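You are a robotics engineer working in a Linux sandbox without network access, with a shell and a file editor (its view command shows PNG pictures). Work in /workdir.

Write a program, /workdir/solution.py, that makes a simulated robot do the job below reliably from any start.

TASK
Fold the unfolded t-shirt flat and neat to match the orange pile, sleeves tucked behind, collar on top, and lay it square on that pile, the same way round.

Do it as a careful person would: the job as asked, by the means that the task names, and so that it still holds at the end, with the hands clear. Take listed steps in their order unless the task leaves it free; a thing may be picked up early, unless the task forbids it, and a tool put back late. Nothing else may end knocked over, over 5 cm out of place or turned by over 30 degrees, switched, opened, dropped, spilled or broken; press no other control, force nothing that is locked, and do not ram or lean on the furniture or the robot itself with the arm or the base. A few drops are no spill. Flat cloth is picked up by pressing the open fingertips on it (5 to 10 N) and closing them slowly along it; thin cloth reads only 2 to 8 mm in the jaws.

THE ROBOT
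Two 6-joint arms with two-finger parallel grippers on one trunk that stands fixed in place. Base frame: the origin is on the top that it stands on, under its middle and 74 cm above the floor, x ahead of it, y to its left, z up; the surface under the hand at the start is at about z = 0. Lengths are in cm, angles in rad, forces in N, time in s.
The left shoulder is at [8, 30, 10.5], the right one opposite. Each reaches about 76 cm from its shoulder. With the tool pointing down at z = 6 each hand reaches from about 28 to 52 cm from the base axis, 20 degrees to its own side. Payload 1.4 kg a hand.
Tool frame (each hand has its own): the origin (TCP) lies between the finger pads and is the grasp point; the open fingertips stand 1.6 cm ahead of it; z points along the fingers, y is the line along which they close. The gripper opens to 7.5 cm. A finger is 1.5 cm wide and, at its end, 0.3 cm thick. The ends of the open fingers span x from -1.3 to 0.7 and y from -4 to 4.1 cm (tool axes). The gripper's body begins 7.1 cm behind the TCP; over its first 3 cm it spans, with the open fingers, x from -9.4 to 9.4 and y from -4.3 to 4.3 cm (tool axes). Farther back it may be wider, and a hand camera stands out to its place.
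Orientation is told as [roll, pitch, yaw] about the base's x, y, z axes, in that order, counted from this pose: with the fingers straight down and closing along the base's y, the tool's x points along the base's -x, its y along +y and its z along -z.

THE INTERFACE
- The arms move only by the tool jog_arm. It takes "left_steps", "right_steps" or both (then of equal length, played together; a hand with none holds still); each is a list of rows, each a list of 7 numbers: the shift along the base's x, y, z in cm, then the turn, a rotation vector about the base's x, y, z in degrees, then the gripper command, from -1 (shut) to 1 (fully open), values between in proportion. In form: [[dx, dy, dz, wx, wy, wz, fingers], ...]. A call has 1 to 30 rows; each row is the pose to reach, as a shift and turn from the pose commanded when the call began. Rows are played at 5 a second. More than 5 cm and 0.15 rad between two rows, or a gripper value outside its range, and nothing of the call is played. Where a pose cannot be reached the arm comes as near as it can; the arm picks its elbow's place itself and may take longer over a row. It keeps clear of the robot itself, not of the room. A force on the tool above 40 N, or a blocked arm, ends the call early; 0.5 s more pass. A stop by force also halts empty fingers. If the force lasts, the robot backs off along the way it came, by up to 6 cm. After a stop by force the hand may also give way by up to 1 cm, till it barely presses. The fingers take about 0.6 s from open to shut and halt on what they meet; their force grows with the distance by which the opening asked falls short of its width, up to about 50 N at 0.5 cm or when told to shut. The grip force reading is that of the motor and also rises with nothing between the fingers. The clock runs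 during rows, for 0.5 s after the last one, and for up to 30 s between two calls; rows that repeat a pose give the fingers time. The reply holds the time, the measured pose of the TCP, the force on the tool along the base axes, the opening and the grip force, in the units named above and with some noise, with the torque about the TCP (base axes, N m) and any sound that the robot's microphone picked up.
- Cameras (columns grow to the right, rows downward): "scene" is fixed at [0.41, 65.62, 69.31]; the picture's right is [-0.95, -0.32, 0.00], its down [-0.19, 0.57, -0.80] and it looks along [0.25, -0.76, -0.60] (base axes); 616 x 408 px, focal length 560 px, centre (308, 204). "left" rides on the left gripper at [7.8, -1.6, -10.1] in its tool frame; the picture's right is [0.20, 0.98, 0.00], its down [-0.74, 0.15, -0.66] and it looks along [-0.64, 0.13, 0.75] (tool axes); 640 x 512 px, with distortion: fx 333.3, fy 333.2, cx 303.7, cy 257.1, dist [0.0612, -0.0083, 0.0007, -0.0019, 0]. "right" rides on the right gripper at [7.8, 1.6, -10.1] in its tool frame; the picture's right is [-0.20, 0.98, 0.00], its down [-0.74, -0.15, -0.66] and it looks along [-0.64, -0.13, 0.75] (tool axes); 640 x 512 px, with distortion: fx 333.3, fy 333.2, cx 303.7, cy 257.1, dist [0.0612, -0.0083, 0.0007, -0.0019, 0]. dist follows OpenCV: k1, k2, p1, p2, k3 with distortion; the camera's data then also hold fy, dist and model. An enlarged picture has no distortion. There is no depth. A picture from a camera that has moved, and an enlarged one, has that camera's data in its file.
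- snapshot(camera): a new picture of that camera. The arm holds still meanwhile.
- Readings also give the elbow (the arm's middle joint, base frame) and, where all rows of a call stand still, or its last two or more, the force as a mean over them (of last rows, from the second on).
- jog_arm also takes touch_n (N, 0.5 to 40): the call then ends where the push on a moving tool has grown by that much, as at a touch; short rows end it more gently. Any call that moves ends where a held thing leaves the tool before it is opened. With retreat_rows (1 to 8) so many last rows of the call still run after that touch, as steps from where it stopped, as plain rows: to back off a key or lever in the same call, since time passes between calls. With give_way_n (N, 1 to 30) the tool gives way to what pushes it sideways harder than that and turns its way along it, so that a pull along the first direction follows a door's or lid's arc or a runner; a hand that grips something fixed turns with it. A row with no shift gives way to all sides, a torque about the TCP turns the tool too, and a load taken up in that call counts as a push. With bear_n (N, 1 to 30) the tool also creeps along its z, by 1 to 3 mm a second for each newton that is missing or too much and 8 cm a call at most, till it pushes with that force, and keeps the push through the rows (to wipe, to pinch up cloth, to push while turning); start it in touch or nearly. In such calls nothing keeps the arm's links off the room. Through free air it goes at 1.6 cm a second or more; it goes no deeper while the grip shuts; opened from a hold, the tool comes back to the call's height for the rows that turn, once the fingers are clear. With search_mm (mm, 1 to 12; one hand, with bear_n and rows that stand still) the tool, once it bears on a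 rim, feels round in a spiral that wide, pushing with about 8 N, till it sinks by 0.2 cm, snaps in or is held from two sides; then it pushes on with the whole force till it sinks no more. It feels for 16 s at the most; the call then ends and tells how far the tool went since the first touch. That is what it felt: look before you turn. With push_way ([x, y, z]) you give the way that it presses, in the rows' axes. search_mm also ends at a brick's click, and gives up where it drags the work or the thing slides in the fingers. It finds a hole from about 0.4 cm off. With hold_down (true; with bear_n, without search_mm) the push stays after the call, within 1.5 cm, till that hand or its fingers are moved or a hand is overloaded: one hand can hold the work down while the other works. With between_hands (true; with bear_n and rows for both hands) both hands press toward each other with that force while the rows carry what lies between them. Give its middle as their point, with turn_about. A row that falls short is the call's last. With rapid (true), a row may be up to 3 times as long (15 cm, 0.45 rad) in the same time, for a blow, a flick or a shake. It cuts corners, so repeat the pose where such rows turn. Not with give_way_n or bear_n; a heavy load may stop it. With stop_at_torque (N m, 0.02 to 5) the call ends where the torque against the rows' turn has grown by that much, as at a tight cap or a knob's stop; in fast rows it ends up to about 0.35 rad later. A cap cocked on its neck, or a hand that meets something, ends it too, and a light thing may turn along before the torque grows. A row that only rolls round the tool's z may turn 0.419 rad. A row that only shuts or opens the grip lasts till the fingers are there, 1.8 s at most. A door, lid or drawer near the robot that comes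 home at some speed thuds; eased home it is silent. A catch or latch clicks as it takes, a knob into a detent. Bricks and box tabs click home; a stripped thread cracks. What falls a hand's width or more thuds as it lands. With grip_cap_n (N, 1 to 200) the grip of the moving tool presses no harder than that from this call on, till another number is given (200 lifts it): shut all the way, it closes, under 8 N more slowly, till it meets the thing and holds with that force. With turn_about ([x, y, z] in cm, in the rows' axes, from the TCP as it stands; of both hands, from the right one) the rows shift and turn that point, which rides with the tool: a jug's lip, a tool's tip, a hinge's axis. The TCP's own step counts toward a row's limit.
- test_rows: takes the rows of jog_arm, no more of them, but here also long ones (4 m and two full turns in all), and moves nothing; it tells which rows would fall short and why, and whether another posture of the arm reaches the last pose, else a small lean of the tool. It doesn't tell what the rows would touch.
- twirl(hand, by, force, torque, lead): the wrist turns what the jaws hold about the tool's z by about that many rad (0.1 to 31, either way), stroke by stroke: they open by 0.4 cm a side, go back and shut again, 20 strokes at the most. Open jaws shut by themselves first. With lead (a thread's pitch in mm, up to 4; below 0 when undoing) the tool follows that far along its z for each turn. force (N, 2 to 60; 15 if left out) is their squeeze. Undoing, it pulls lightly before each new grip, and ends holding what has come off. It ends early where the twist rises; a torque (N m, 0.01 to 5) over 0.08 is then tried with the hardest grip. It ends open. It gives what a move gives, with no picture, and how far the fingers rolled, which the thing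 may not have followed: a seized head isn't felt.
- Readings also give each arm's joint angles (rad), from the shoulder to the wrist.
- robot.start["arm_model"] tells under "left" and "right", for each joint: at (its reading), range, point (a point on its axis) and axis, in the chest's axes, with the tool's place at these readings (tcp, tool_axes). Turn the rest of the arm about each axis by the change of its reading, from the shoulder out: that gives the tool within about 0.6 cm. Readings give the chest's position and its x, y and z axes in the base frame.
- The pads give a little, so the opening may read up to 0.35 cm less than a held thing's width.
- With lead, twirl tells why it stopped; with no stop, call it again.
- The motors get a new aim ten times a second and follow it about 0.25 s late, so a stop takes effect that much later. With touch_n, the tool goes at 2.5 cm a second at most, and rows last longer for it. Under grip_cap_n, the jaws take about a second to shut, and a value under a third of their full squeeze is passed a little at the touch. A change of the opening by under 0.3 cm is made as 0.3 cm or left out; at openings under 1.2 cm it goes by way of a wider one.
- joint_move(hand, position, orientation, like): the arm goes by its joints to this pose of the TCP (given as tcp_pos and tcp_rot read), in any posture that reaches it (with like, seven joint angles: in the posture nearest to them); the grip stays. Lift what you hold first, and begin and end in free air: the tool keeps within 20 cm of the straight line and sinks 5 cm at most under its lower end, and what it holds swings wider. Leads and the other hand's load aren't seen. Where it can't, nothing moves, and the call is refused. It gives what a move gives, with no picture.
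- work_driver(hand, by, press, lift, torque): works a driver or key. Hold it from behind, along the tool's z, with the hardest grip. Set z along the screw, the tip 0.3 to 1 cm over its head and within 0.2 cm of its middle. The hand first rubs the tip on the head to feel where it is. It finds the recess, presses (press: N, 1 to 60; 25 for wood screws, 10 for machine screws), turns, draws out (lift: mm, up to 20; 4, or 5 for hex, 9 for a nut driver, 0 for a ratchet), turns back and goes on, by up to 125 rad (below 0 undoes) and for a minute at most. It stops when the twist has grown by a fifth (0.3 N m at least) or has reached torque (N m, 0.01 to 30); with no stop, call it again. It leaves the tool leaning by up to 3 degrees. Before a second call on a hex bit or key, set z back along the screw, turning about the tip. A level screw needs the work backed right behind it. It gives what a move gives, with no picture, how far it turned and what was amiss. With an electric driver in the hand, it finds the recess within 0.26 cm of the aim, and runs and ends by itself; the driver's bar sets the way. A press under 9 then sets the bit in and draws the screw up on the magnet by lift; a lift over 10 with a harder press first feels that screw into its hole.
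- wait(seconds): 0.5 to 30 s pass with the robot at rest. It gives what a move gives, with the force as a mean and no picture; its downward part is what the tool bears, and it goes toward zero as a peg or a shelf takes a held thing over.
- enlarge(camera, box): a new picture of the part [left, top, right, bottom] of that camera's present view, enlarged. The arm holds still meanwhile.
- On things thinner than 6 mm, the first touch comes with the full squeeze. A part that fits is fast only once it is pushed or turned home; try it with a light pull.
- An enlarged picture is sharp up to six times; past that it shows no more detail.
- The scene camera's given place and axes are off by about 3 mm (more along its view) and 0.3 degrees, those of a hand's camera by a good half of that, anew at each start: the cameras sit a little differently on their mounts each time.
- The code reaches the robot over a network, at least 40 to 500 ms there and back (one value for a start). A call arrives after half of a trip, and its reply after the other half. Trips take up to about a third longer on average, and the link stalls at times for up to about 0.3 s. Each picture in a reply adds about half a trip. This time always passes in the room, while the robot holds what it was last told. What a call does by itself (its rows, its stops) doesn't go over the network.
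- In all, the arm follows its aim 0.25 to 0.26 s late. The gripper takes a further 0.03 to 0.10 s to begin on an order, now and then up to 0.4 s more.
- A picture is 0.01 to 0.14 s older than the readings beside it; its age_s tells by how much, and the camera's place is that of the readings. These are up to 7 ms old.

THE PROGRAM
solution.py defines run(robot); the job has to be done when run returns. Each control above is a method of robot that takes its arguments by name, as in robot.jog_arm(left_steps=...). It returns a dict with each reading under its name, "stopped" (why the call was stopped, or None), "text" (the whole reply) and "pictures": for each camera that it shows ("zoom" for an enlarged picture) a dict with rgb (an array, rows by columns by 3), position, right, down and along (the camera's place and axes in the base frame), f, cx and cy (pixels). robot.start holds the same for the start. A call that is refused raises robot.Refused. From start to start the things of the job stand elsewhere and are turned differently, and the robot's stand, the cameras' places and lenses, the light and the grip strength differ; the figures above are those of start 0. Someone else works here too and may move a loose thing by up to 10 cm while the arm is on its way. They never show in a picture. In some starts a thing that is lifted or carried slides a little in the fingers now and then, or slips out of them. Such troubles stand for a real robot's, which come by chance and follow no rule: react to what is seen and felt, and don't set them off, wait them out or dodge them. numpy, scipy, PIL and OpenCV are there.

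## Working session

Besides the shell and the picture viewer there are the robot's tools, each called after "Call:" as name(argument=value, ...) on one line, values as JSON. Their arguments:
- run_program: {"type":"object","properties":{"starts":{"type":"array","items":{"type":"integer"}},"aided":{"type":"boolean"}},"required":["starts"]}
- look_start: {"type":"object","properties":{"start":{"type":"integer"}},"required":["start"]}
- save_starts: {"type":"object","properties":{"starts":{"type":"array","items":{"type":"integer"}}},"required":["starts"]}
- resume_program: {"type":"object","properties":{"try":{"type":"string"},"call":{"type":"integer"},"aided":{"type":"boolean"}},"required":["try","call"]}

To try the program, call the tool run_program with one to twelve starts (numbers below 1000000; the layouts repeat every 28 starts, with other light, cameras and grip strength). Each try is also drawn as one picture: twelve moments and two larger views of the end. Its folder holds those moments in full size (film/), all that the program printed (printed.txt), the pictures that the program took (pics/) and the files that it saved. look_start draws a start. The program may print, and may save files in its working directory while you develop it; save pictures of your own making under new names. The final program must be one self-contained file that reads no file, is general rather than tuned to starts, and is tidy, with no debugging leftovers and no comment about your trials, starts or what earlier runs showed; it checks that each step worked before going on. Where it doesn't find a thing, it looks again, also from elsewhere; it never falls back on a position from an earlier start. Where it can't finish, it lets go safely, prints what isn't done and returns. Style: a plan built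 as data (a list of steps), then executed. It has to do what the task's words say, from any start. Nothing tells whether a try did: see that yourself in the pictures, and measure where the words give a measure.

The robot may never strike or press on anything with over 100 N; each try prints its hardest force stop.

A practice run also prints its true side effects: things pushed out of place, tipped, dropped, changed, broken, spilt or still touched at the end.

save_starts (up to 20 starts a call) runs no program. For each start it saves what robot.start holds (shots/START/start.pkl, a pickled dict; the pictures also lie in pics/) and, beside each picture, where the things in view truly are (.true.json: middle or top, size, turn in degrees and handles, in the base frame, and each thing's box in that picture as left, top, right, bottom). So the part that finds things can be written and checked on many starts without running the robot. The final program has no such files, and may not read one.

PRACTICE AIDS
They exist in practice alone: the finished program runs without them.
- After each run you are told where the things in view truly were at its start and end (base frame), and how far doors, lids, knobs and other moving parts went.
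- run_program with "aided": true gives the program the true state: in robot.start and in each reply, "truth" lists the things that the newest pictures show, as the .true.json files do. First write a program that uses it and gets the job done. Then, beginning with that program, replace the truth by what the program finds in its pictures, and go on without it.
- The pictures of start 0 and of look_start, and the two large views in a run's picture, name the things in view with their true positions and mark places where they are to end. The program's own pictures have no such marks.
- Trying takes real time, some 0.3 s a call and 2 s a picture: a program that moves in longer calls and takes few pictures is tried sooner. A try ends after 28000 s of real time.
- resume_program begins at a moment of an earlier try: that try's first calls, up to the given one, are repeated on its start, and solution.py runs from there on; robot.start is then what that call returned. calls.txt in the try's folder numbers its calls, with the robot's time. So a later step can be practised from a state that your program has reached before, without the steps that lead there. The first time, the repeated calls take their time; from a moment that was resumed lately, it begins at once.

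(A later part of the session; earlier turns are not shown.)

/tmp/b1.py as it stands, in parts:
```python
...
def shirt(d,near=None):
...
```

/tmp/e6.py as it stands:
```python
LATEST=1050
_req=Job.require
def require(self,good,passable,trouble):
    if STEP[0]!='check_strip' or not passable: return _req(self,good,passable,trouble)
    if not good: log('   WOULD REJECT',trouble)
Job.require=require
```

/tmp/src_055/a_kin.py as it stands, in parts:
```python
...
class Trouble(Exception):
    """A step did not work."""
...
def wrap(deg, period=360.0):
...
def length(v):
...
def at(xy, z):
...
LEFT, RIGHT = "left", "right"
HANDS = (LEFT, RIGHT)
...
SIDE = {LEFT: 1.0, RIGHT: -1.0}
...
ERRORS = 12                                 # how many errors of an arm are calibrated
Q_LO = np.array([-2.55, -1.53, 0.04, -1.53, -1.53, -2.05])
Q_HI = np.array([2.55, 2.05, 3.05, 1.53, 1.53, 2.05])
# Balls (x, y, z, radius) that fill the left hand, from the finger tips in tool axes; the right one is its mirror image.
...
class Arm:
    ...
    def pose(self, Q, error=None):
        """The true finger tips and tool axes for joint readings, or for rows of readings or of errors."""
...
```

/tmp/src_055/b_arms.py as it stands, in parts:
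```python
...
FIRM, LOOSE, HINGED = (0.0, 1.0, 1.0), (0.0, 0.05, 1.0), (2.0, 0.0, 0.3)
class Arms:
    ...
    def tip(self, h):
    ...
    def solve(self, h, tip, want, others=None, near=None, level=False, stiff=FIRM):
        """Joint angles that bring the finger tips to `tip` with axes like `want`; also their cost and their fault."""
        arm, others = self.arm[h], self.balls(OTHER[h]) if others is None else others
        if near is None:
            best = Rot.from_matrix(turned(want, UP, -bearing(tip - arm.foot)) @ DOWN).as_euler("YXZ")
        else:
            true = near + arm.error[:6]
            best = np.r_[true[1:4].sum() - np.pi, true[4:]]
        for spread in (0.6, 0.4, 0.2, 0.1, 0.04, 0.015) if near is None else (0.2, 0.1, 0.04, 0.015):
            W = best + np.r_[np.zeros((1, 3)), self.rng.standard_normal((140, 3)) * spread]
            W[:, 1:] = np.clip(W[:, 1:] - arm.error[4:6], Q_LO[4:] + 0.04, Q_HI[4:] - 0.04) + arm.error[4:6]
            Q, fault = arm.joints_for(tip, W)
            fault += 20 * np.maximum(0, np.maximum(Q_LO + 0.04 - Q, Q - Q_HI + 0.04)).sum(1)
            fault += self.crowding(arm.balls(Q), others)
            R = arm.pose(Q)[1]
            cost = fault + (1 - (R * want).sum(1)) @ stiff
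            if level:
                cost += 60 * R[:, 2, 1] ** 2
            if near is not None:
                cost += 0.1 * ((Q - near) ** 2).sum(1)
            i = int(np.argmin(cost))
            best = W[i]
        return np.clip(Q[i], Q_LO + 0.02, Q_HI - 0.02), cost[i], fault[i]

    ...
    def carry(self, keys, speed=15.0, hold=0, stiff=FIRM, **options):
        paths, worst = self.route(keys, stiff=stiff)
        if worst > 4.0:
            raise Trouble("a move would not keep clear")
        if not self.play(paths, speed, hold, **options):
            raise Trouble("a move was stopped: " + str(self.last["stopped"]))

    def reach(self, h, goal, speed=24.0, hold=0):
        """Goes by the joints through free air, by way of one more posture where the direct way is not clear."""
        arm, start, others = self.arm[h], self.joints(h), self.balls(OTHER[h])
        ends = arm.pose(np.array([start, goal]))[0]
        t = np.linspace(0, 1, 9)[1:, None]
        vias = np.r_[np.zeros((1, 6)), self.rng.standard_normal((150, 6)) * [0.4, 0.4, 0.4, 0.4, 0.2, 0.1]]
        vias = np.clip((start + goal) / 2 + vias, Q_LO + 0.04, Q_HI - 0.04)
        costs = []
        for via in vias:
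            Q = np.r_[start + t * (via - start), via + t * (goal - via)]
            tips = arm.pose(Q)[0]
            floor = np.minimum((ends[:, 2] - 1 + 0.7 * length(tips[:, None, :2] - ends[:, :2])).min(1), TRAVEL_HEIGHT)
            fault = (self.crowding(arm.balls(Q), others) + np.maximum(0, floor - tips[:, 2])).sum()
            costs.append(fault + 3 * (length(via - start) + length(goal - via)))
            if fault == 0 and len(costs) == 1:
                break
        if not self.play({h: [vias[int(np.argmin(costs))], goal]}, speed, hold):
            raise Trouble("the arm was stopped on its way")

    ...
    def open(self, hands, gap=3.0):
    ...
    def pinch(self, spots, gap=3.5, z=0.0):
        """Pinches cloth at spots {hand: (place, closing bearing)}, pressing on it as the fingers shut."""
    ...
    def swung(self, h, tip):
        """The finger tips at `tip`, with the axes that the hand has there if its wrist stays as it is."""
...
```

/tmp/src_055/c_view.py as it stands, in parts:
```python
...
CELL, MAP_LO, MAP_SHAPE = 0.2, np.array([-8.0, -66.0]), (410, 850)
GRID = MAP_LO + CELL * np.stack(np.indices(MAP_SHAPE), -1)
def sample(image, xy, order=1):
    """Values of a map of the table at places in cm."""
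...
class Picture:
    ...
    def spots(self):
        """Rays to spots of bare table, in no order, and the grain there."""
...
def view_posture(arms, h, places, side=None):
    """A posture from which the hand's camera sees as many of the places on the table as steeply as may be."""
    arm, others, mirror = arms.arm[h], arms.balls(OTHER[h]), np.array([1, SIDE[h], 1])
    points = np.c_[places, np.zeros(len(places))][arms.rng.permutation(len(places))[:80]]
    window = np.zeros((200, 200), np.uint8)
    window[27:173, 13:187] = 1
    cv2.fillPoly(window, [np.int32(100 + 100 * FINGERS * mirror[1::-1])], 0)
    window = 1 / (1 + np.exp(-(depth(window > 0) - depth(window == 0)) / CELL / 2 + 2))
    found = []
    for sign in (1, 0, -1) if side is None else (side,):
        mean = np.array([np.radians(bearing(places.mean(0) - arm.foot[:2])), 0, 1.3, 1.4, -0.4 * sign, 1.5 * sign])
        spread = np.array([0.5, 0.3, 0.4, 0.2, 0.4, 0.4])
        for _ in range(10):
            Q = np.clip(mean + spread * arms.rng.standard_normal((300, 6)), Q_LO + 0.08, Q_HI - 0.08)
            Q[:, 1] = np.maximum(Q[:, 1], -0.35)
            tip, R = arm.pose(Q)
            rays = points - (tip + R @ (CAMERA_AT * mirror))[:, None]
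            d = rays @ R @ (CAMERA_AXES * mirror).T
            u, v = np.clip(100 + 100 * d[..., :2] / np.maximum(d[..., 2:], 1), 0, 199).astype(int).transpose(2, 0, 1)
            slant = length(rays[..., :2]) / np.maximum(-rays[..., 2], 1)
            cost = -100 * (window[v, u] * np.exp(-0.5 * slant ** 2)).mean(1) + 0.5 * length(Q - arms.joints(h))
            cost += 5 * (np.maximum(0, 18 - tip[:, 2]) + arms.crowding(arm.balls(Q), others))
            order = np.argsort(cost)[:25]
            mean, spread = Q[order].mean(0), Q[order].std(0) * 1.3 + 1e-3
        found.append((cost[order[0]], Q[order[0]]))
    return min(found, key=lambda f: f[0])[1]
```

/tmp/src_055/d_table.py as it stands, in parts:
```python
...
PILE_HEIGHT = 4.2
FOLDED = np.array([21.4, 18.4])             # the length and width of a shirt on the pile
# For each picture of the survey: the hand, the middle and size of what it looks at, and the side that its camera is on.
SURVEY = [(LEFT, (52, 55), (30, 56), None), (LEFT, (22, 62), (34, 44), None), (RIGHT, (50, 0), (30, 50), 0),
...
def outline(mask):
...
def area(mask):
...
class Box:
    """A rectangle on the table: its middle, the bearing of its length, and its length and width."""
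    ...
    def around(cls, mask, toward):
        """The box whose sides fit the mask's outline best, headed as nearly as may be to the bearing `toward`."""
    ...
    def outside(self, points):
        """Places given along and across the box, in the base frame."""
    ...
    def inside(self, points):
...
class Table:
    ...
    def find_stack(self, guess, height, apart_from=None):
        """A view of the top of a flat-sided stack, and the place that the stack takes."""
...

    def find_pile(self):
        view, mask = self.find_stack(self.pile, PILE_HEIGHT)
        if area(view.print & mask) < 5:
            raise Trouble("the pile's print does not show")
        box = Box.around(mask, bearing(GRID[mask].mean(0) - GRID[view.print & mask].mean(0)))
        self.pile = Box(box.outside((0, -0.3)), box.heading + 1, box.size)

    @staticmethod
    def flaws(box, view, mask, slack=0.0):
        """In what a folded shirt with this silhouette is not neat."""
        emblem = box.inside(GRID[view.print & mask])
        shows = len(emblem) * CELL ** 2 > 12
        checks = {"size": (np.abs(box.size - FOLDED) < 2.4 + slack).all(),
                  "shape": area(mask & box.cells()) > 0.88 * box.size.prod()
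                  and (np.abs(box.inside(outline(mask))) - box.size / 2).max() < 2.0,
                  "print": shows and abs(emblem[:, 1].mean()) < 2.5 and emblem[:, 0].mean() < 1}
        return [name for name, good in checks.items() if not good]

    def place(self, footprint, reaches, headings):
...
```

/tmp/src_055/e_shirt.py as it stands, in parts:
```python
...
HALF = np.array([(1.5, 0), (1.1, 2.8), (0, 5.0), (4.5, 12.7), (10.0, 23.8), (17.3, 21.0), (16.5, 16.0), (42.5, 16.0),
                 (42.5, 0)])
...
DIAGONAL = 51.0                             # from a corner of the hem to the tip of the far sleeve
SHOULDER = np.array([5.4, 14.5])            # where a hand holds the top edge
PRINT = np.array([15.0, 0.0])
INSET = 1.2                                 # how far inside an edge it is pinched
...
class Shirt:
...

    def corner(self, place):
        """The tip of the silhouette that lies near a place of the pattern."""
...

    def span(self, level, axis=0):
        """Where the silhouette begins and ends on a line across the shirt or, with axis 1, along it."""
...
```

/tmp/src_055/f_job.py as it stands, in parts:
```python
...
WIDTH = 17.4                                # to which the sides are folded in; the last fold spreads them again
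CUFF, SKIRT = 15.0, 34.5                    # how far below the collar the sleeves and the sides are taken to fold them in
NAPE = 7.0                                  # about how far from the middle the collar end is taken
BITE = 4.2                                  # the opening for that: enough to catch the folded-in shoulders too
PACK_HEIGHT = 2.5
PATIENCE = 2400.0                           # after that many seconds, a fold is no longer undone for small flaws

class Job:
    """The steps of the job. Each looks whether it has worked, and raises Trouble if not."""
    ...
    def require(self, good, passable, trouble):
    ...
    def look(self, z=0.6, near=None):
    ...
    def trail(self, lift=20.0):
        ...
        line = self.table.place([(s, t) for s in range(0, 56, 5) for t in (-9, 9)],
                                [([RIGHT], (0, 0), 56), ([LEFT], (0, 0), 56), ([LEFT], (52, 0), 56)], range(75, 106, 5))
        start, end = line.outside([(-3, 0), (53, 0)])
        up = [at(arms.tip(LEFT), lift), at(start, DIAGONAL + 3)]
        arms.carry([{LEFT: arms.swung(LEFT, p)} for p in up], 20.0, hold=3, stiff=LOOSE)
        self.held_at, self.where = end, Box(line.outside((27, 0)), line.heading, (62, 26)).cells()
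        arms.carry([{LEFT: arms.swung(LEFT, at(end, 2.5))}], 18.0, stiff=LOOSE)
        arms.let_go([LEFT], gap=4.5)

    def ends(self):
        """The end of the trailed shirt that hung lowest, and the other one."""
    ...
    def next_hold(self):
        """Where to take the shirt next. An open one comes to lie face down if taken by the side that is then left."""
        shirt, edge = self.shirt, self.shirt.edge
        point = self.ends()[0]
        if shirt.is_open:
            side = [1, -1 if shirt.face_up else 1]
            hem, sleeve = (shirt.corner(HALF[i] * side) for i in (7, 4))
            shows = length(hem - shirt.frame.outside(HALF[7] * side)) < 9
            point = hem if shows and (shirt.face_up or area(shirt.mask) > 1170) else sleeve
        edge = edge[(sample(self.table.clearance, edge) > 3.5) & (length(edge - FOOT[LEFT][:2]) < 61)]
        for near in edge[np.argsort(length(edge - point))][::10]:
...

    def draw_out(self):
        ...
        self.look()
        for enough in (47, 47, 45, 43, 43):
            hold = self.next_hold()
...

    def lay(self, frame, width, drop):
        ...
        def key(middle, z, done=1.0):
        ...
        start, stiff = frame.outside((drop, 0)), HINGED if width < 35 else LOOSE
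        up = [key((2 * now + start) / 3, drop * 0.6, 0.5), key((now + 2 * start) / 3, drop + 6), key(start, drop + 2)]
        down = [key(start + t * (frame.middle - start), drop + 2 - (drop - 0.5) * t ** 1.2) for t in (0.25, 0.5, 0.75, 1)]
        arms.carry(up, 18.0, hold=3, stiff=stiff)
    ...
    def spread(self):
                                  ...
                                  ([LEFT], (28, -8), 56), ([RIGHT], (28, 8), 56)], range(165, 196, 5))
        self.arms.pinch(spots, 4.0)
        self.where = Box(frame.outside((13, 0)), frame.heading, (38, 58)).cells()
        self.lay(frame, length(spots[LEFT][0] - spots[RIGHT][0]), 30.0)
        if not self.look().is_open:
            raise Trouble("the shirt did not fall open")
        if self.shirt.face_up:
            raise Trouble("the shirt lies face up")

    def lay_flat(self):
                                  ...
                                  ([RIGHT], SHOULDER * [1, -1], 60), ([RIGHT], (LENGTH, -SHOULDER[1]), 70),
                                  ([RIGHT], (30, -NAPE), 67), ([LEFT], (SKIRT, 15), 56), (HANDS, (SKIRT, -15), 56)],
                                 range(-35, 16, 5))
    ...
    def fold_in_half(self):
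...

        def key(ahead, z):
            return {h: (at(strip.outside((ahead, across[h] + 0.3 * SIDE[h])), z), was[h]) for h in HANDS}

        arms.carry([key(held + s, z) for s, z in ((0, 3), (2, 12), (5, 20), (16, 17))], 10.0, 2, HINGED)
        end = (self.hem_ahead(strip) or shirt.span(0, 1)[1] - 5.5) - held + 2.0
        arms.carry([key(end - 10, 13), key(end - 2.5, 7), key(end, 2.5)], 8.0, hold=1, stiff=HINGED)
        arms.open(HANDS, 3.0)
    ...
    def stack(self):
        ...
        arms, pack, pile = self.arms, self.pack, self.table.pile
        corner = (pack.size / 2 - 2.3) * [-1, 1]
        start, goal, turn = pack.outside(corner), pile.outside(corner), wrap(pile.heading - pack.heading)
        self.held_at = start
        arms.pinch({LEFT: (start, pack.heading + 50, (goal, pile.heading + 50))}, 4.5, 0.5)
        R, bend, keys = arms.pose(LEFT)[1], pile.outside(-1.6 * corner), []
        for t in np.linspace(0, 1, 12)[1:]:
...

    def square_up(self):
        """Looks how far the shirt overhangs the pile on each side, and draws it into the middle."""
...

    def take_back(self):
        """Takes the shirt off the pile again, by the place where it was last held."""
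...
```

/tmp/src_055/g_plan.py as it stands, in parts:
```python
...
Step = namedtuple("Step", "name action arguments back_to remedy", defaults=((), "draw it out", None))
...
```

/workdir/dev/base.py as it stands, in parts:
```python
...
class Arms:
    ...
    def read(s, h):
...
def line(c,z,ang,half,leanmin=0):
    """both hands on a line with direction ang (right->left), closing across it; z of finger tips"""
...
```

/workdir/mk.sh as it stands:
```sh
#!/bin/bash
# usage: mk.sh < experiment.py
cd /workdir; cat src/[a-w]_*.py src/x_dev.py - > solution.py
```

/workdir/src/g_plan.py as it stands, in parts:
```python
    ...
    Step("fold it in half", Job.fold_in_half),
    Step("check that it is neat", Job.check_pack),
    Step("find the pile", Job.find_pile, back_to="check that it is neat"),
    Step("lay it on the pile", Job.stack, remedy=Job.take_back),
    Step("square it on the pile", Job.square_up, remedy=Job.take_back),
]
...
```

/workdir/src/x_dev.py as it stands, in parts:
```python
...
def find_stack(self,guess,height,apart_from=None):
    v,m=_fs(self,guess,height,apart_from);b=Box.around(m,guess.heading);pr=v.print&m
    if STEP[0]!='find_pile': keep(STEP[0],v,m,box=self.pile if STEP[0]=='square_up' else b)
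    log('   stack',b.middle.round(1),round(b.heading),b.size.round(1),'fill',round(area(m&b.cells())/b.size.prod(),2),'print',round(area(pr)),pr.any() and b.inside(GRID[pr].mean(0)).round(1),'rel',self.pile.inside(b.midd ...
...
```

```bash
cd /workdir && python /tmp/a6.py 055 | head -150; grep -E "   stack|WOULD|^STEP (square|survey)|^TROUBLE" runs/055*/log.txt | cut -c10-190 | head -120
```

```text
56: .s30 sh46 hN47 Nh42 hs42 sS47 => [8] no n0.79 sh0.38 sl0.07 1020
    h.40 .h45 .s37 .h46 => [14] no n0.99 sh0.74 sl0.55 786
    SH49 => [17] OPEN/up n0.99 sh0.91 sl0.70 907
    H.46 .H47 H.48 => [22] no n0.71 sh0.62 sl0.12 806
    sS48 => [25] no n0.83 sh0.39 sl0.10 1028
    HS45 SH50 => [29] OPEN/up n0.98 sh0.92 sl0.54 992
57: .s31 sh45 hs46 sh48 => [6] OPEN n0.99 sh0.94 sl0.78 1113
    FLAT
58: .s27 sh49 => [4] OPEN n0.98 sh0.75 sl0.70 1160
    FLAT
60: .s28 sh46 hs49 => [5] no n0.86 sh0.59 sl0.21 759
    H.48 => [8] no n0.82 sh0.33 sl0.64 827
    sS46 Ss47 => [12] no n0.89 sh0.45 sl0.08 1095
    hs51 => [15] OPEN n0.99 sh0.87 sl0.69 887
    FLAT hs48 => [19] no n0.92 sh0.14 sl0.57 431
    .S42 SH48 => [23] no/up n0.95 sh0.81 sl0.59 799
    sh50 => [26] OPEN n0.96 sh0.92 sl0.60 1005
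    FLAT
61: .s27 sS47 => [4] no n0.74 sh0.57 sl0.24 1009
    .S40 SH48 => [8] no/up n0.57 sh0.76 sl0.66 1034
    sh46 hs49 => [12] OPEN/up n0.95 sh0.94 sl0.81 1068
    sh47 => [15] OPEN n0.99 sh0.92 sl0.71 935
    FLAT
63: .s25 sS43 SH50 => [5] OPEN/up n0.99 sh0.82 sl0.72 930
    H.49 => [8] no n0.91 sh0.53 sl0.39 665
    hs48 => [11] OPEN/up n0.89 sh0.82 sl0.71 1094
    sS49 => [14] OPEN n0.97 sh0.88 sl0.70 1139
    FLAT Hh33 hs47 => [27] OPEN/up n0.99 sh0.84 sl0.75 1011
66: .s23 .h42 SH50 => [5] OPEN/up n0.96 sh0.91 sl0.79 1083
    H.50 => [8] no n0.87 sh0.40 sl0.30 631
    hs50 => [11] no n0.85 sh0.64 sl0.19 582
    H.47 .H46 ..46 => [16] no n0.86 sh0.57 sl0.46 692
    hs50 => [19] OPEN/up n0.98 sh0.81 sl0.68 1070
    sS48 => [22] no n0.75 sh0.59 sl0.27 1131
    HS50 => [25] OPEN n0.91 sh0.65 sl0.66 883
    FLAT FLAT FLAT
69: .s31 sh49 => [4] OPEN n0.96 sh0.82 sl0.82 1058
    FLAT ..27 .h45 ..45 .H43 .S44 => [18] no n0.89 sh0.51 sl0.40 763
    sS48 => [21] no n0.78 sh0.53 sl0.06 1014
    HS47 SH49 => [25] OPEN/up n0.97 sh0.96 sl0.75 997
    HS48 => [28] no n0.98 sh0.85 sl0.30 834
    sS48 => [31] no n0.85 sh0.40 sl0.10 1050
76: .s31 sh50 => [4] OPEN n0.98 sh0.92 sl0.71 1108
    FLAT .H42 h.40 .h44 h.47 => [16] no/up n0.88 sh0.71 sl0.68 792
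    Ss48 => [19] no n0.96 sh0.30 sl0.04 1040
    .s36 sh49 => [23] OPEN n0.96 sh0.93 sl0.75 1086
    FLAT
77: .s25 sh49 => [4] OPEN n0.99 sh0.91 sl0.62 841
    FLAT FLAT FLAT HS52 => [10] OPEN n0.99 sh0.77 sl0.71 982
    FLAT
79: .s28 sS46 hs50 => [5] no/up n0.35 sh0.81 sl0.75 1071
    sS47 => [8] OPEN/up n0.98 sh0.74 sl0.44 1254
    HS51 => [11] no n0.83 sh0.56 sl0.83 992
    sS47 => [14] no n0.82 sh0.67 sl0.05 1033
    HS51 => [17] OPEN n0.93 sh0.65 sl0.78 1018
    FLAT .h38 hs49 => [30] OPEN/up n0.98 sh0.82 sl0.65 1175
82: .s31 sh46 hs44 sh47 => [6] OPEN n0.98 sh0.94 sl0.80 1183
    FLAT
start56/log.txt:STEP survey () 0.0
start56/log.txt:TROUBLE spread Trouble('the shirt did not fall open') line []
start56/log.txt:TROUBLE spread Trouble('the shirt did not fall open') line []
start56/log.txt:TROUBLE spread Trouble('the shirt lies face up') line []
start56/log.txt:TROUBLE spread Trouble('the shirt did not fall open') line []
start56/log.txt:TROUBLE spread Trouble('the shirt did not fall open') line []
start56/log.txt:TROUBLE spread Trouble('the shirt lies face up') line []
start57/log.txt:STEP survey () 0.0
start57/log.txt:   stack [50.5 23. ] -20 [20.3 18. ] fill 0.93 print 30 [-1.5  0.1] rel [ 34.3 -39.3]
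start57/log.txt:   stack [18.1 63.9] -3 [20.9 17.4] fill 0.96 print 32 [-2.3 -0. ] rel [0.1 0.2]
start57/log.txt:STEP square_up () 572.4
start57/log.txt:   stack [18.4 62.2] -1 [21.8 19.8] fill 0.92 print 35 [-1.3  1.6] rel [ 0.4 -1.4]
start57/log.txt:   stack [17.9 63.4] -5 [21.4 20.7] fill 0.92 print 34 [-1.4  2.2] rel [-0.2 -0.2]
start58/log.txt:STEP survey () 0.0
start58/log.txt:   stack [47.9 13.7] -27 [21.2 19.2] fill 0.92 print 36 [-1.1 -0.6] rel [ 31.4 -37. ]
start58/log.txt:   stack [18.1 51.9] -4 [21.7 17.9] fill 0.97 print 37 [-2.6  0.1] rel [0.1 0. ]
start58/log.txt:STEP square_up () 510.8
start58/log.txt:   stack [18.3 51.2] -5 [22.1 20.1] fill 0.94 print 31 [-1.3  0.4] rel [ 0.2 -0.4]
start60/log.txt:STEP survey () 0.0
start60/log.txt:TROUBLE spread Trouble('the shirt did not fall open') line []
start60/log.txt:TROUBLE spread Trouble('the shirt did not fall open') line []
start60/log.txt:TROUBLE spread Trouble('the shirt did not fall open') line []
start60/log.txt:TROUBLE lay_flat Trouble('the shirt does not lie open and face down') line []
start60/log.txt:TROUBLE spread Trouble('the shirt did not fall open') line []
start60/log.txt:TROUBLE spread Trouble('the shirt did not fall open') line []
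start60/log.txt:   stack [52.9 27.1] -13 [21.4 17.9] fill 0.93 print 32 [-0.7  1.3] rel [ 36.2 -44. ]
start60/log.txt:   stack [18.3 73. ] -2 [21.1 17.5] fill 0.96 print 36 [-2.4 -0.1] rel [-0.1  0.5]
start60/log.txt:STEP square_up () 1224.4
start60/log.txt:   stack [19.3 72.7] -3 [22.5 17.5] fill 0.97 print 29 [-1.6  1.7] rel [1.  0.1]
start60/log.txt:   stack [18.7 72.5] 0 [21.8 17.4] fill 0.98 print 30 [-2.   1.9] rel [ 0.4 -0.2]
start61/log.txt:STEP survey () 0.0
start61/log.txt:TROUBLE spread Trouble('the shirt did not fall open') line []
start61/log.txt:TROUBLE spread Trouble('the shirt did not fall open') line []
start61/log.txt:TROUBLE spread Trouble('the shirt lies face up') line []
start61/log.txt:   stack [44.6  3.2] -48 [20.2 18.6] fill 0.91 print 28 [-1.3  0. ] rel [ 16.1 -38.3]
start61/log.txt:   stack [26.4 40.4] 4 [20.8 17.5] fill 0.97 print 33 [-2.4  0.1] rel [0.3 0. ]
start61/log.txt:STEP square_up () 839.7
start61/log.txt:   stack [25.9 39.9] 4 [21.6 20.8] fill 0.95 print 28 [-1.2 -1.5] rel [-0.6 -0.1]
start63/log.txt:STEP survey () 0.0
start63/log.txt:TROUBLE spread Trouble('the shirt lies face up') line []
start63/log.txt:TROUBLE spread Trouble('the shirt did not fall open') line []
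start63/log.txt:TROUBLE spread Trouble('the shirt lies face up') line []
start63/log.txt:   stack [49.  13.6] -22 [21.1 18.9] fill 0.92 print 35 [-1.1  0.3] rel [ 15. -44.]
start63/log.txt:   stack [21.6 51. ] 18 [20.9 17.5] fill 0.97 print 39 [-2.7  0.2] rel [ 0.2 -0.2]
start63/log.txt:STEP square_up () 839.1
start63/log.txt:   stack [21.9 49.4] 19 [21.5 20. ] fill 0.93 print 36 [-1.5  1. ] rel [-0.3 -1.3]
start63/log.txt:   stack [21.8 50. ] 16 [21.2 20.5] fill 0.94 print 37 [-1.2  1.8] rel [-0.1 -0.8]
start63/log.txt:   stack [21.7 50.8] 19 [21.2 21.5] fill 0.93 print 33 [-0.8  2.6] rel [0.  0.1]
start63/log.txt:TROUBLE square_up Trouble('the shirt on the pile is wrong in its print') line ['require', 'require']
start63/log.txt:   stack [21.4 51.2] 17 [21. 18.] fill 0.98 print 41 [-2.6 -0.1] rel [-0.2  0.6]
start63/log.txt:TROUBLE spread Trouble('the shirt lies face up') line []
start66/log.txt:STEP survey () 0.0
start66/log.txt:TROUBLE spread Trouble('the shirt lies face up') line []
start66/log.txt:TROUBLE spread Trouble('the shirt did not fall open') line []
start66/log.txt:TROUBLE spread Trouble('the shirt did not fall open') line []
start66/log.txt:TROUBLE spread Trouble('the shirt did not fall open') line []
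start66/log.txt:TROUBLE spread Trouble('the shirt lies face up') line []
start66/log.txt:TROUBLE spread Trouble('the shirt did not fall open') line []
start66/log.txt:   stack [55.6 23.8] 3 [17.8 18.5] fill 0.95 print 29 [-1.3 -1.3] rel [ 40.7 -24.4]
start66/log.txt:TROUBLE check_pack Trouble('the folded shirt is wrong in its size') line ['require', 'require']
start69/log.txt:STEP survey () 0.0
start69/log.txt:   stack [43.8 15.8] -27 [18.7 18.2] fill 0.89 print 29 [-1.3 -0.8] rel [ 23.4 -37.5]
start69/log.txt:TROUBLE check_pack Trouble('the folded shirt is wrong in its size') line ['require', 'require']
start69/log.txt:TROUBLE draw_out Trouble('a move was stopped: stopped in row 3 (left hand): the held thing left the tool; the commanded pose is now the measured one') line ['trail',
start69/log.txt:TROUBLE spread Trouble('the shirt did not fall open') line []
start69/log.txt:TROUBLE spread Trouble('the shirt did not fall open') line []
start69/log.txt:TROUBLE spread Trouble('the shirt lies face up') line []
start69/log.txt:TROUBLE spread Trouble('the shirt did not fall open') line []
start69/log.txt:TROUBLE spread Trouble('the shirt did not fall open') line []
start76/log.txt:STEP survey () 0.0
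start76/log.txt:   WOULD REJECT the folded sides are not straight
start76/log.txt:   stack [49.3 27.8] -14 [18.2 17.8] fill 0.92 print 28 [0.2 0.1] rel [ 35.5 -36.3]
start76/log.txt:TROUBLE check_pack Trouble('the folded shirt is wrong in its size') line ['require', 'require']
start76/log.txt:TROUBLE spread Trouble('the shirt did not fall open') line []
start76/log.txt:TROUBLE spread Trouble('the shirt did not fall open') line []
start76/log.txt:   stack [48.9 27. ] -9 [21.  17.4] fill 0.93 print 29 [-1.1  0.6] rel [ 35.3 -37.1]
start76/log.txt:   stack [17.5 67.7] -6 [21.  17.6] fill 0.96 print 35 [-2.4  0.1] rel [-0.2  0.2]
start76/log.txt:STEP square_up () 1134.4
start76/log.txt:   stack [18.2 66.3] -4 [22.3 19.2] fill 0.93 print 32 [-1.2  1.5] rel [ 0.8 -1.1]
start76/log.txt:   stack [18.  67.6] -7 [21.3 18.6] fill 0.93 print 30 [-2.3  1.6] rel [0.5 0.3]
start77/log.txt:STEP survey () 0.0
start77/log.txt:TROUBLE lay_flat Trouble('the shirt does not lie open and face down') line []
start77/log.txt:   stack [50.7 27.9] -2 [20.5 17.9] fill 0.92 print 30 [-0.8 -0.2] rel [ 37.3 -29.8]
start77/log.txt:   stack [19.3 64.2] -11 [20.9 17.7] fill 0.96 print 32 [-2.1  0.2] rel [-0.2  0.2]
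start77/log.txt:STEP square_up () 704.4
start77/log.txt:   stack [19.3 64.4] -10 [21.7 17.8] fill 0.97 print 30 [-1.8  0.1] rel [-0.1  0.5]
start79/log.txt:STEP survey () 0.0
start79/log.txt:TROUBLE spread Trouble('the shirt did not fall open') line []
start79/log.txt:TROUBLE spread Trouble('the shirt lies face up') line []
start79/log.txt:TROUBLE spread Trouble('the shirt did not fall open') line []
start79/log.txt:TROUBLE spread Trouble('the shirt did not fall open') line []
start79/log.txt:   stack [58.9 27.1] 2 [22.2 18.3] fill 0.88 print 27 [-0.5 -0.6] rel [ 17.  -47.9]
start79/log.txt:   stack [20.7 60.8] 29 [21.1 18.1] fill 0.97 print 34 [-2.3 -0.1] rel [0.1 0.3]
start79/log.txt:STEP square_up () 896.6
start79/log.txt:   stack [21.4 59.4] 27 [22.5 19.8] fill 0.9 print 32 [-1.   1.1] rel [-0.1 -1.3]
start79/log.txt:   stack [21.2 59.8] 23 [22.1 20.5] fill 0.91 print 35 [-1.4  2. ] rel [-0.  -0.9]
start79/log.txt:   stack [20.9 60.4] 24 [21.6 21.8] fill 0.9 print 28 [-0.9  2.5] rel [-0.  -0.3]
start79/log.txt:TROUBLE square_up Trouble('the shirt on the pile is wrong in its print') line ['require', 'require']
start79/log.txt:   stack [20.6 60.8] 29 [21.  18.1] fill 0.97 print 35 [-2.2 -0.1] rel [-0.1  0.3]
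start79/log.txt:TROUBLE spread Trouble('the shirt lies face up') line []
start82/log.txt:STEP survey () 0.0
start82/log.txt:   stack [46.6 13.8] -30 [19.8 17.2] fill 0.97 print 37 [-2.3  0.6] rel [ 26.  -42.3]
start82/log.txt:   stack [17.9 54.5] 3 [21.4 18. ] fill 0.97 print 35 [-2.5 -0. ] rel [0.1 0.2]
start82/log.txt:STEP square_up () 542.4
start82/log.txt:   stack [18.  53.8] 3 [21.4 18.8] fill 0.95 print 28 [-2.4  0.4] rel [ 0.  -0.4]
```

```bash
cd /workdir && python - <<'EOF'
import re
def sub(f,a,b,n=1):
    s=open(f).read();assert s.count(a)>=1,(f,a);assert n==0 or s.count(a)==n,(f,a,s.count(a));open(f,'w').write(s.replace(a,b))
K,B,D,E,F,G=['src/'+x for x in('a_kin.py','b_arms.py','d_table.py','e_shirt.py','f_job.py','g_plan.py')]
sub(K,"Q_LO = np.array([-2.55, -1.53, 0.04, -1.53, -1.53, -2.05])\nQ_HI = np.array([2.55, 2.05, 3.05, 1.53, 1.53, 2.05])",
      "Q_LO = np.array([-2.51, -1.49, 0.16, -1.42, -1.47, -1.99])     # the joints' ranges, less a margin\nQ_HI = np.array([2.51, 2.01, 2.93, 1.42, 1.47, 1.99])")
sub(B,"Q_LO[4:] + 0.04, Q_HI[4:] - 0.04)","Q_LO[4:], Q_HI[4:])")
sub(B,"np.maximum(Q_LO + 0.04 - Q, Q - Q_HI + 0.04)","np.maximum(Q_LO - Q, Q - Q_HI)")
sub(B,"np.clip(Q[i], Q_LO + 0.02, Q_HI - 0.02)","np.clip(Q[i], Q_LO - 0.02, Q_HI + 0.02)")
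sub(B,"vias, Q_LO + 0.04, Q_HI - 0.04)","vias, Q_LO, Q_HI)")
sub('src/c_view.py',"Q_LO + 0.08, Q_HI - 0.08)","Q_LO + 0.02, Q_HI - 0.02)")
sub(B,'''            raise Trouble("a move was stopped: " + str(self.last["stopped"]))
''','''            raise Trouble("a move was stopped: " + str(self.last["stopped"]))
        if any(length(self.tip(h) - self.arm[h].pose(Q[-1])[0]) > 4.0 for h, Q in paths.items()):
            raise Trouble("a move fell short")
''')
# trail
sub(F,'''[([RIGHT], (0, 0), 56), ([LEFT], (0, 0), 56), ([LEFT], (52, 0), 56)], range(75, 106, 5))
        start, end = line.outside([(-3, 0), (53, 0)])
        up = [at(arms.tip(LEFT), lift), at(start, DIAGONAL + 3)]''','''[([RIGHT], (3, 0), 56), ([LEFT], (-3, 0), 58), ([LEFT], (53, 0), 56)], range(75, 106, 5))
        start, bend, end = line.outside([(-5, 0), (15, 0), (54, 0)])
        up, down = [at(arms.tip(LEFT), lift), at(start, DIAGONAL + 1)], [at(bend, DIAGONAL - 10), at(end, 2.5)]''')
sub(F,"arms.carry([{LEFT: arms.swung(LEFT, at(end, 2.5))}], 18.0, stiff=LOOSE)","arms.carry([{LEFT: arms.swung(LEFT, p)} for p in down], 18.0, stiff=LOOSE)")
sub(F,'''        point = self.ends()[0]
        if shirt.is_open:
            side = [1, -1 if shirt.face_up else 1]
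            hem, sleeve = (shirt.corner(HALF[i] * side) for i in (7, 4))
            shows = length(hem - shirt.frame.outside(HALF[7] * side)) < 9
            point = hem if shows and (shirt.face_up or area(shirt.mask) > 1170) else sleeve
''','''        point = shirt.frame.outside(SLEEVE * [1, -1 if shirt.face_up else 1]) if shirt.is_open else self.ends()[0]
''')
sub(F,"An open one comes to lie face down if taken by the side that is then left.","An open one comes to lie face down if taken by the sleeve that is then left.")
sub(F,"for enough in (47, 47, 45, 43, 43):","for enough in (44.5, 44.5, 44.5, 43, 43):")
sub(F,'''        up = [key((2 * now + start) / 3, drop * 0.6, 0.5), key((now + 2 * start) / 3, drop + 6), key(start, drop + 2)]
''','''        up = [key(now, 8, 0), key((2 * now + start) / 3, drop * 0.6, 0.5), key((now + 2 * start) / 3, drop + 6),
              key(start, drop + 2)]
''')
sub(F,'''        self.arms.pinch(spots, 4.0)
        self.where = Box(frame.outside((13, 0))''','''        if sample(self.table.clearance, np.array([place for place, _ in spots.values()])).min() < 3.5:
            raise Trouble("an end of the shirt does not lie clear on the table")
        self.arms.pinch(spots, 4.0)
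        self.where = Box(frame.outside((13, 0))''')
sub(F,'''        if not self.look().is_open:
            raise Trouble("the shirt did not fall open")
        if self.shirt.face_up:
''','''        shirt = self.look()
        if not shirt.is_open:
            self.held_at = frame.outside((-100, 60 if area(shirt.view.print & shirt.mask) > 4 else -60))
            raise Trouble("the shirt did not fall open")
        if shirt.face_up:
''')
sub(E,'''PRINT = np.array([15.0, 0.0])''','''SLEEVE = np.array([12.0, 23.0])             # where a hand holds the cuff
PRINT = np.array([15.0, 0.0])''')
s=open(E).read();i=s.index("    def corner(self");j=s.index("    def span(");open(E,'w').write(s[:i]+s[j:])
sub(F,"CUFF, SKIRT = 15.0, 34.5 ","CUFF, SKIRT = 15.0, 37.0 ")
sub(F,"([LEFT], (SKIRT, 15), 56), (HANDS, (SKIRT, -15), 56)]","([LEFT], (SKIRT, 15), 58), (HANDS, (SKIRT, -15), 58)]")
# half fold
sub(F,'''        def key(ahead, z):
            return {h: (at(strip.outside((ahead, across[h] + 0.3 * SIDE[h])), z), was[h]) for h in HANDS}
''','''        def key(ahead, z, aside=-SHEAR):
            return {h: (at(strip.outside((ahead, across[h] + 0.3 * SIDE[h] + aside)), z), was[h]) for h in HANDS}
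''')
sub(F,"[key(held + s, z) for s, z in ((0, 3), (2, 12), (5, 20), (16, 17))]","[key(held + s, z, 0.0) for s, z in ((0, 3), (2, 12), (5, 20), (16, 17))]")
sub(F,"- held + 2.0\n","- held + 2.8\n")
sub(F,"PACK_HEIGHT = 2.5\n","SHEAR = 1.2                                 # how far the lower half stays behind when the folded shirt is drawn leftward\nPACK_HEIGHT = 2.5\n")
# stack + final check
sub(F,'''        corner = (pack.size / 2 - 2.3) * [-1, 1]
        start, goal, turn = pack.outside(corner), pile.outside(corner), wrap(pile.heading - pack.heading)
''','''        corner, ahead = (pack.size / 2 - 2.3) * [-1, 1], max((pack.size[0] - pile.size[0]) / 2, 0.3)
        start, goal, turn = pack.outside(corner), pile.outside(corner + [ahead, 0]), wrap(pile.heading + 3 - pack.heading)
''')
sub(F,"pile.outside(-1.6 * corner), []","pile.outside((15.0, -8.5)), []")
s=open(F).read();i=s.index("    def square_up(self");j=s.index("    def take_back(")
s=s[:i]+'''    def check_stack(self):
        """Measures how far the shirt overhangs the pile, and so also how much of the pile it leaves bare."""
        pack, pile = self.pack, self.table.pile
        view, mask = self.table.find_stack(pile, PILE_HEIGHT + 1.3)
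        both = Box.around(mask, pile.heading)
        overhang = (np.abs(pile.inside(outline(mask))) - pile.size / 2).max()
        bare = (both.size - pack.size).max()
        flaws = self.table.flaws(both, view, mask, 0.7) + ["place"] * int(max(overhang, bare) > 2.1)
        self.require(not flaws, True, "the shirt on the pile is wrong in its " + " and ".join(flaws))
        print(f"The shirt, {pack.size[0]:.1f} by {pack.size[1]:.1f} cm, lies on the pile of {pile.size[0]:.1f} by "
              f"{pile.size[1]:.1f} cm and overhangs it by {overhang:.1f} cm at most.")
        if flaws:
            print("Not done: the shirt on the pile is still wrong in its", " and ".join(flaws))

'''+s[j:];open(F,'w').write(s)
sub(D,'''    @staticmethod
    def flaws(box, view, mask, slack=0.0):
        """In what a folded shirt with this silhouette is not neat."""
        emblem = box.inside(GRID[view.print & mask])
        shows = len(emblem) * CELL ** 2 > 12
        checks = {"size": (np.abs(box.size - FOLDED) < 2.4 + slack).all(),
''','''    def flaws(self, box, view, mask, slack=0.0):
        """In what a folded shirt with this silhouette is not neat, or not like those of the pile."""
        emblem, larger = box.inside(GRID[view.print & mask]), box.size - self.pile.size
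        shows = len(emblem) * CELL ** 2 > 12
        checks = {"size": larger.min() > -1.4 and larger.max() < 2.3 + slack,
''')
sub(D,'''"print": shows and abs(emblem[:, 1].mean()) < 2.5 and emblem[:, 0].mean() < 1}''','''"collar": shows and box.size[0] / 2 - emblem[:, 0].mean() > 10.8,
                  "print": shows and abs(emblem[:, 1].mean()) < 2.3 and emblem[:, 0].mean() < 1}''')
sub(D,"FOLDED = np.array([21.4, 18.4])             # the length and width of a shirt on the pile\n","")
sub(G,'''    Step("check that it is neat", Job.check_pack),
    Step("find the pile", Job.find_pile, back_to="check that it is neat"),
''','''    Step("find the pile", Job.find_pile, back_to="find the pile"),
    Step("check that it is neat", Job.check_pack),
''')
sub(G,'Step("square it on the pile", Job.square_up,','Step("check that it lies square on the pile", Job.check_stack,')
sub('src/x_dev.py',"STEP[0]=='square_up'","STEP[0]=='check_stack'")
EOF
cat dev/dry.py; grep -h " err " runs/055*/log.txt | python -c "
import sys,re,numpy as np
v=np.array([[float(x) for x in re.search(r'err \[(.*?)\]',l).group(1).split()] for l in sys.stdin]);n=np.linalg.norm(v,axis=1);print(len(n),np.percentile(n,[50,90,99,99.5,99.9,100]),(n>3).sum(),(n>4).sum())"
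```

```text
# planning dry run on all layouts with an ideal shirt
import sys;sys.path.insert(0,'/workdir/dev')
from lib import *
from layouts import things
import time
OFF=lambda s:10 if s in (1,7,9,17,26) else 20 if s in (2,5,13,15,16,18,24) else 0
PILE={3:(22.1,62.1),6:(18.4,72.7),8:(17.7,74.2),9:(18.6,53.1),11:(18.7,74),12:(17.8,69.3),14:(17.5,70),15:(19.1,52.3),16:(26.4,42.1),18:(26.3,40.8),19:(17.8,72.4),24:(18.6,54.5),5:(26.3,40.1),7:(21.9,50.7),17:(21.8,50.8)}
class Rb:
    class Refused(Exception):pass
    start={'time':0}
class V: pass
def make(s,seed=0):
    rng=np.random.default_rng(seed+s);o=OFF(s);T=things(s)
    j=Job(Rb());a=j.arms;a.q={h:np.array([0,.435,1.265,1.447,0,0]) for h in HANDS};a.joints=lambda h:a.q[h]
    for h in HANDS: a.arm[h].error=rng.standard_normal(ERRORS)@arm_error_spread(a.arm[h])*0.7
    tubs=[Box(t['centre'][:2],t['yaw'],t['size'][:2]) for k,t in T.items() if 'laundry' in k]+[Box((43.3,-24.5-o),-90,(28,16.6)),Box((43.3,87.5-o),-90,(22,16.6))]
    j.tubs=tubs;j.table.pile=Box(PILE.get(s,(22,62-o)),rng.uniform(-15,20),(21.2,18))
    top=filled(np.array([(-7,-40-o),(73.5,-40-o),(73.5,100),(-7,100)],float))
    for y in (30,-30): top&=length(GRID-(3,y))>11
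    above=top.copy()
    for t in tubs: above&=~t.cells()
    j.table.map_room(above&~j.table.pile.cells(1),above)
    j.out=[];j.step=''
    def play(paths,speed,hold=0,**k):
        ways={h:np.vstack([a.q[h],Q]) for h,Q in paths.items()};n=len(next(iter(ways.values())))
        for t in np.linspace(0,n-1,6*(n-1)+1):
            for h,Q in ways.items(): a.q[h]=np.array([np.interp(t,np.arange(n),q) for q in Q.T])
            B={h:a.balls(h) for h in HANDS}
            for h in ways:
                b=B[h][1:];d=min((np.hypot(length(np.maximum(np.abs(t.inside(b[:,:2]))-t.size/2,0)),np.maximum(b[:,2]-7,0))-RADII[1:]).min() for t in tubs)
                j.worst['tub']=min(j.worst['tub'],d)
            j.worst['arm']=min(j.worst['arm'],(length(B[LEFT][:,None]-B[RIGHT])-RADII[:,None]-RADII).min())
        return True
    a.play=play;a.jog=lambda *x,**k:None;a.holds=lambda h:a.gap[h]==0
    r=a.route
    def route(keys,start=None,stiff=FIRM):
        p,w=r(keys,start,stiff);j.worst['route']=max(j.worst['route'],w)
        for h in p:
            R=a.arm[h].pose(p[h][-1])[1];j.worst['turn']=max(j.worst['turn'],np.degrees(np.arccos(min(1,R[:,2]@keys[-1][h][1][:,2]))))
        return p,w
    a.route=route
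    hv=a.hover
    def hover(P,*x):
        for h,q in P.items():
            R=a.arm[h].pose(q)[1];j.worst['tilt']=max(j.worst['tilt'],np.degrees(np.arccos(-R[2,2])));j.worst['unlevel']=max(j.worst['unlevel'],abs(np.degrees(np.arcsin(R[2,1]))))
        hv(P,*x)
    a.hover=hover
    return j
def do(j,name,f,*x):
    j.worst=dict(tub=99,arm=99,route=0,turn=0,tilt=0,unlevel=0);e=''
    try: f(*x)
    except Trouble as t: e=str(t)
    w=j.worst;bad=e or w['tub']<1 or w['arm']<1.5 or w['route']>1.5 or w['unlevel']>3 or w['tilt']>38
    if bad or VERB: j.out.append(f"   {name} {e} "+' '.join(f'{k}={v:.1f}' for k,v in w.items()))
def synth(poly,frame):
    v=V();v.print=np.zeros(MAP_SHAPE,bool);s=Shirt(v,filled(frame.outside(poly)),frame);return s
def run1(s):
    j=make(s);a=j.arms;F=[];pl=j.table.place
    def place(*x): F.append(pl(*x));return F[-1]
    j.table.place=place
    rng=np.random.default_rng(s)
    j.worst=dict(tub=99,arm=99,route=0,turn=0,tilt=0,unlevel=0)
    a.park(RIGHT);a.go(LEFT,at(j.tubs[0].middle,18),90)
    do(j,'trail',j.trail,40.0);line=F[-1]
    for k in (0,52): do(j,f'pinch{k}',lambda:(a.pinch({LEFT:(line.outside((k,0)),line.heading)},4.0),j.trail()))
    class S: pass
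    j.shirt=S();j.ends=lambda:list(line.outside([(0,0),(49,0)]));j.shirt.tip=lambda p:(p,bearing(line.outside((25,0))-p))
    def look(z=0,near=None):
        q=S();q.is_open=True;q.face_up=False;return q
    j.look=look;j.shirt.face_up=False
    do(j,'spread',j.spread);sp=F[-1]
    # open shirt after the spread: collar away from held line
    fr=Box(sp.outside((14,12)),sp.heading-50+180+100,(0,0));fr=Box(*GEO(sp),(0,0))
    j.shirt=synth(PATTERN,fr)
    def look(z=0,near=None):
        j.shirt=synth(PATTERN,Box(F[-1].middle+rng.normal(0,.7,2),F[-1].heading+rng.normal(0,2),(0,0)));return j.shirt
    j.look=look;do(j,'lay_flat',j.lay_flat);fl=F[-1];f0=j.shirt.frame;j.flat=f0
    lim=[30,30]
    def shape(i,sleeve):
        def look(z=0,near=None):
            P=PATTERN.copy();sd=np.sign(P[:,1]);side=(1,-1)[i]
            m=(sd==side)&((P[:,0]>30)|sleeve)|((sd==1)&(i==1));P[m,1]=np.clip(P[m,1],-8.7,8.7)
            j.shirt=synth(P,f0);j.shirt.frame=f0;return j.shirt
        return look
    for i,side in enumerate((1,-1)):
        j.look=shape(i,False);do(j,f'hem{side}',j.flip,side,SKIRT,14.6,0,.8,1.8)
        j.look=shape(i,True);do(j,f'sleeve{side}',j.fold_sleeve,side,i==1)
    j.hem_ahead=lambda s:None
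    do(j,'half',j.fold_in_half)
    if j.pack: do(j,'stack',j.stack)
    f=lambda b:f'{b.middle.round().tolist()} {b.heading}'
    cl=sample(j.table.clearance,fl.outside(PATTERN)).min()
    print(s,OFF(s),'line',f(line),'spread',f(sp),'flat',f(fl),f"cl {cl:.1f} at {PATTERN[np.argmin(sample(j.table.clearance,fl.outside(PATTERN)))]}");print(*j.out,sep='\n',end='\n' if j.out else '',flush=True)
KIND=[0]
GEO=lambda sp:(sp.outside((19,-14)),sp.heading+130) if KIND[0]==0 else (sp.outside((23,14)),sp.heading-147)
VERB=False
if __name__=='__main__':
    for s in map(int,sys.argv[1:]): KIND[0]=s%2;run1(s)
3355 [ 0.24494897  0.98994949  1.60944413  2.04452794 15.5270561  52.42423104] 7 6
```

```bash
cd /workdir && cat dev/lib.py | head -20; ./mk.sh < /tmp/e6.py && (python dev/dry.py 3 5 6 8 9 11 12 > /tmp/d1.txt 2>&1 & python dev/dry.py 14 15 16 18 19 24 7 17 > /tmp/d2.txt 2>&1; wait; cat /tmp/d1.txt /tmp/d2.txt)
```

```text
import sys,glob;sys.path.insert(0,'/workdir/dev')
from sv import *
exec(''.join(open(f).read() for f in sorted(glob.glob('/workdir/src/[a-w]_*.py'))))
def show(im,box=None):
    im=im[::-1,::-1]
    if box is not None:
        x0,x1,y0,y1=box;H,W=MAP_SHAPE
        im=im[H-int((x1-MAP_LO[0])/CELL):H-int((x0-MAP_LO[0])/CELL),W-int((y1-MAP_LO[1])/CELL):W-int((y0-MAP_LO[1])/CELL)]
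    return np.ascontiguousarray(np.clip(im,0,255).astype(np.uint8))
def px(P): return np.int32(np.round(((np.asarray(P)-MAP_LO)/CELL)[...,::-1]))
3 0 line [44.0, -1.0] 85 spread [54.0, 21.0] 170 flat [21.0, 34.0] -15 cl -1.5 at [ 10.  -23.8]
5 20 line [46.0, -5.0] 80 spread [51.0, 8.0] 165 flat [21.0, 20.0] -35 cl 0.3 at [ 17.3 -21. ]
6 0 line [41.0, 3.0] 90 spread [53.0, 23.0] 170 flat [22.0, 31.0] -10 cl 0.7 at [ 10.  -23.8]
   lay_flat  tub=0.6 arm=3.3 route=0.0 turn=82.8 tilt=34.4 unlevel=0.3
8 0 line [40.0, 7.0] 90 spread [51.0, 21.0] 165 flat [21.0, 33.0] -10 cl -0.3 at [ 10.  -23.8]
   lay_flat  tub=0.1 arm=2.4 route=0.3 turn=81.6 tilt=48.0 unlevel=4.7
9 10 line [46.0, -4.0] 90 spread [55.0, 20.0] 175 flat [21.0, 31.0] -30 cl 3.0 at [ 17.3 -21. ]
11 0 line [40.0, -1.0] 90 spread [53.0, 21.0] 170 flat [22.0, 30.0] -10 cl 1.3 at [ 10.  -23.8]
12 0 line [45.0, -1.0] 90 spread [54.0, 21.0] 170 flat [20.0, 35.0] -15 cl -0.3 at [ 10.  -23.8]
14 0 line [40.0, 2.0] 90 spread [54.0, 22.0] 175 flat [23.0, 29.0] -10 cl 2.1 at [ 10.  -23.8]
15 20 line [44.0, -6.0] 90 spread [55.0, 20.0] 175 flat [21.0, 28.0] -35 cl 5.3 at [ 0. -5.]
16 20 line [46.0, -5.0] 80 spread [52.0, 10.0] 165 flat [21.0, 22.0] -35 cl 0.3 at [ 17.3 -21. ]
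18 20 line [46.0, -5.0] 80 spread [50.0, 8.0] 165 flat [19.0, 18.0] -35 cl 1.9 at [ 17.3 -21. ]
19 0 line [45.0, -1.0] 90 spread [53.0, 22.0] 170 flat [19.0, 35.0] -15 cl -1.7 at [ 10.  -23.8]
24 20 line [45.0, -5.0] 90 spread [55.0, 20.0] 175 flat [21.0, 30.0] -30 cl 5.2 at [ 0. -5.]
7 10 line [48.0, -2.0] 90 spread [55.0, 20.0] 175 flat [22.0, 27.0] -35 cl 2.9 at [ 17.3 -21. ]
17 10 line [45.0, 2.0] 85 spread [55.0, 20.0] 175 flat [22.0, 30.0] -35 cl 2.0 at [ 17.3 -21. ]
```

```bash
cd /workdir && sed "s#/workdir/src/#/tmp/src_055/#" dev/lib.py > /tmp/lib.py && sed "s#^from lib import \*#exec(open('/tmp/lib.py').read())#" dev/dry.py > /tmp/dry_old.py && (python /tmp/dry_old.py 3 8 6 > /tmp/d1.txt 2>&1 & python /tmp/dry_old.py 12 19 5 > /tmp/d2.txt 2>&1; wait; cat /tmp/d1.txt /tmp/d2.txt)
```

```text
3 0 line [45.0, -4.0] 90 spread [54.0, 21.0] 170 flat [21.0, 34.0] -15 cl -1.5 at [ 10.  -23.8]
8 0 line [40.0, 7.0] 90 spread [51.0, 21.0] 165 flat [24.0, 32.0] -15 cl 0.5 at [ 10.  -23.8]
   lay_flat  tub=0.8 arm=6.5 route=0.3 turn=105.6 tilt=46.1 unlevel=3.2
6 0 line [41.0, 3.0] 90 spread [53.0, 23.0] 170 flat [22.0, 31.0] -10 cl 0.7 at [ 10.  -23.8]
   lay_flat  tub=0.9 arm=9.0 route=0.4 turn=106.9 tilt=37.8 unlevel=4.2
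12 0 line [45.0, -4.0] 90 spread [54.0, 21.0] 170 flat [20.0, 35.0] -15 cl -0.3 at [ 10.  -23.8]
19 0 line [45.0, -4.0] 90 spread [53.0, 22.0] 170 flat [19.0, 35.0] -15 cl -1.7 at [ 10.  -23.8]
5 20 line [46.0, -4.0] 80 spread [51.0, 8.0] 165 flat [21.0, 20.0] -35 cl 0.3 at [ 17.3 -21. ]
```

```bash
cd /workdir && sed -i 's/^LATEST=1050/LATEST=1150/' /tmp/e6.py && ./mk.sh < /tmp/e6.py && python -c "import ast;ast.parse(open('solution.py').read())" && rm -rf /tmp/src_056 && cp -r src /tmp/src_056
```

```text
(no output)
```

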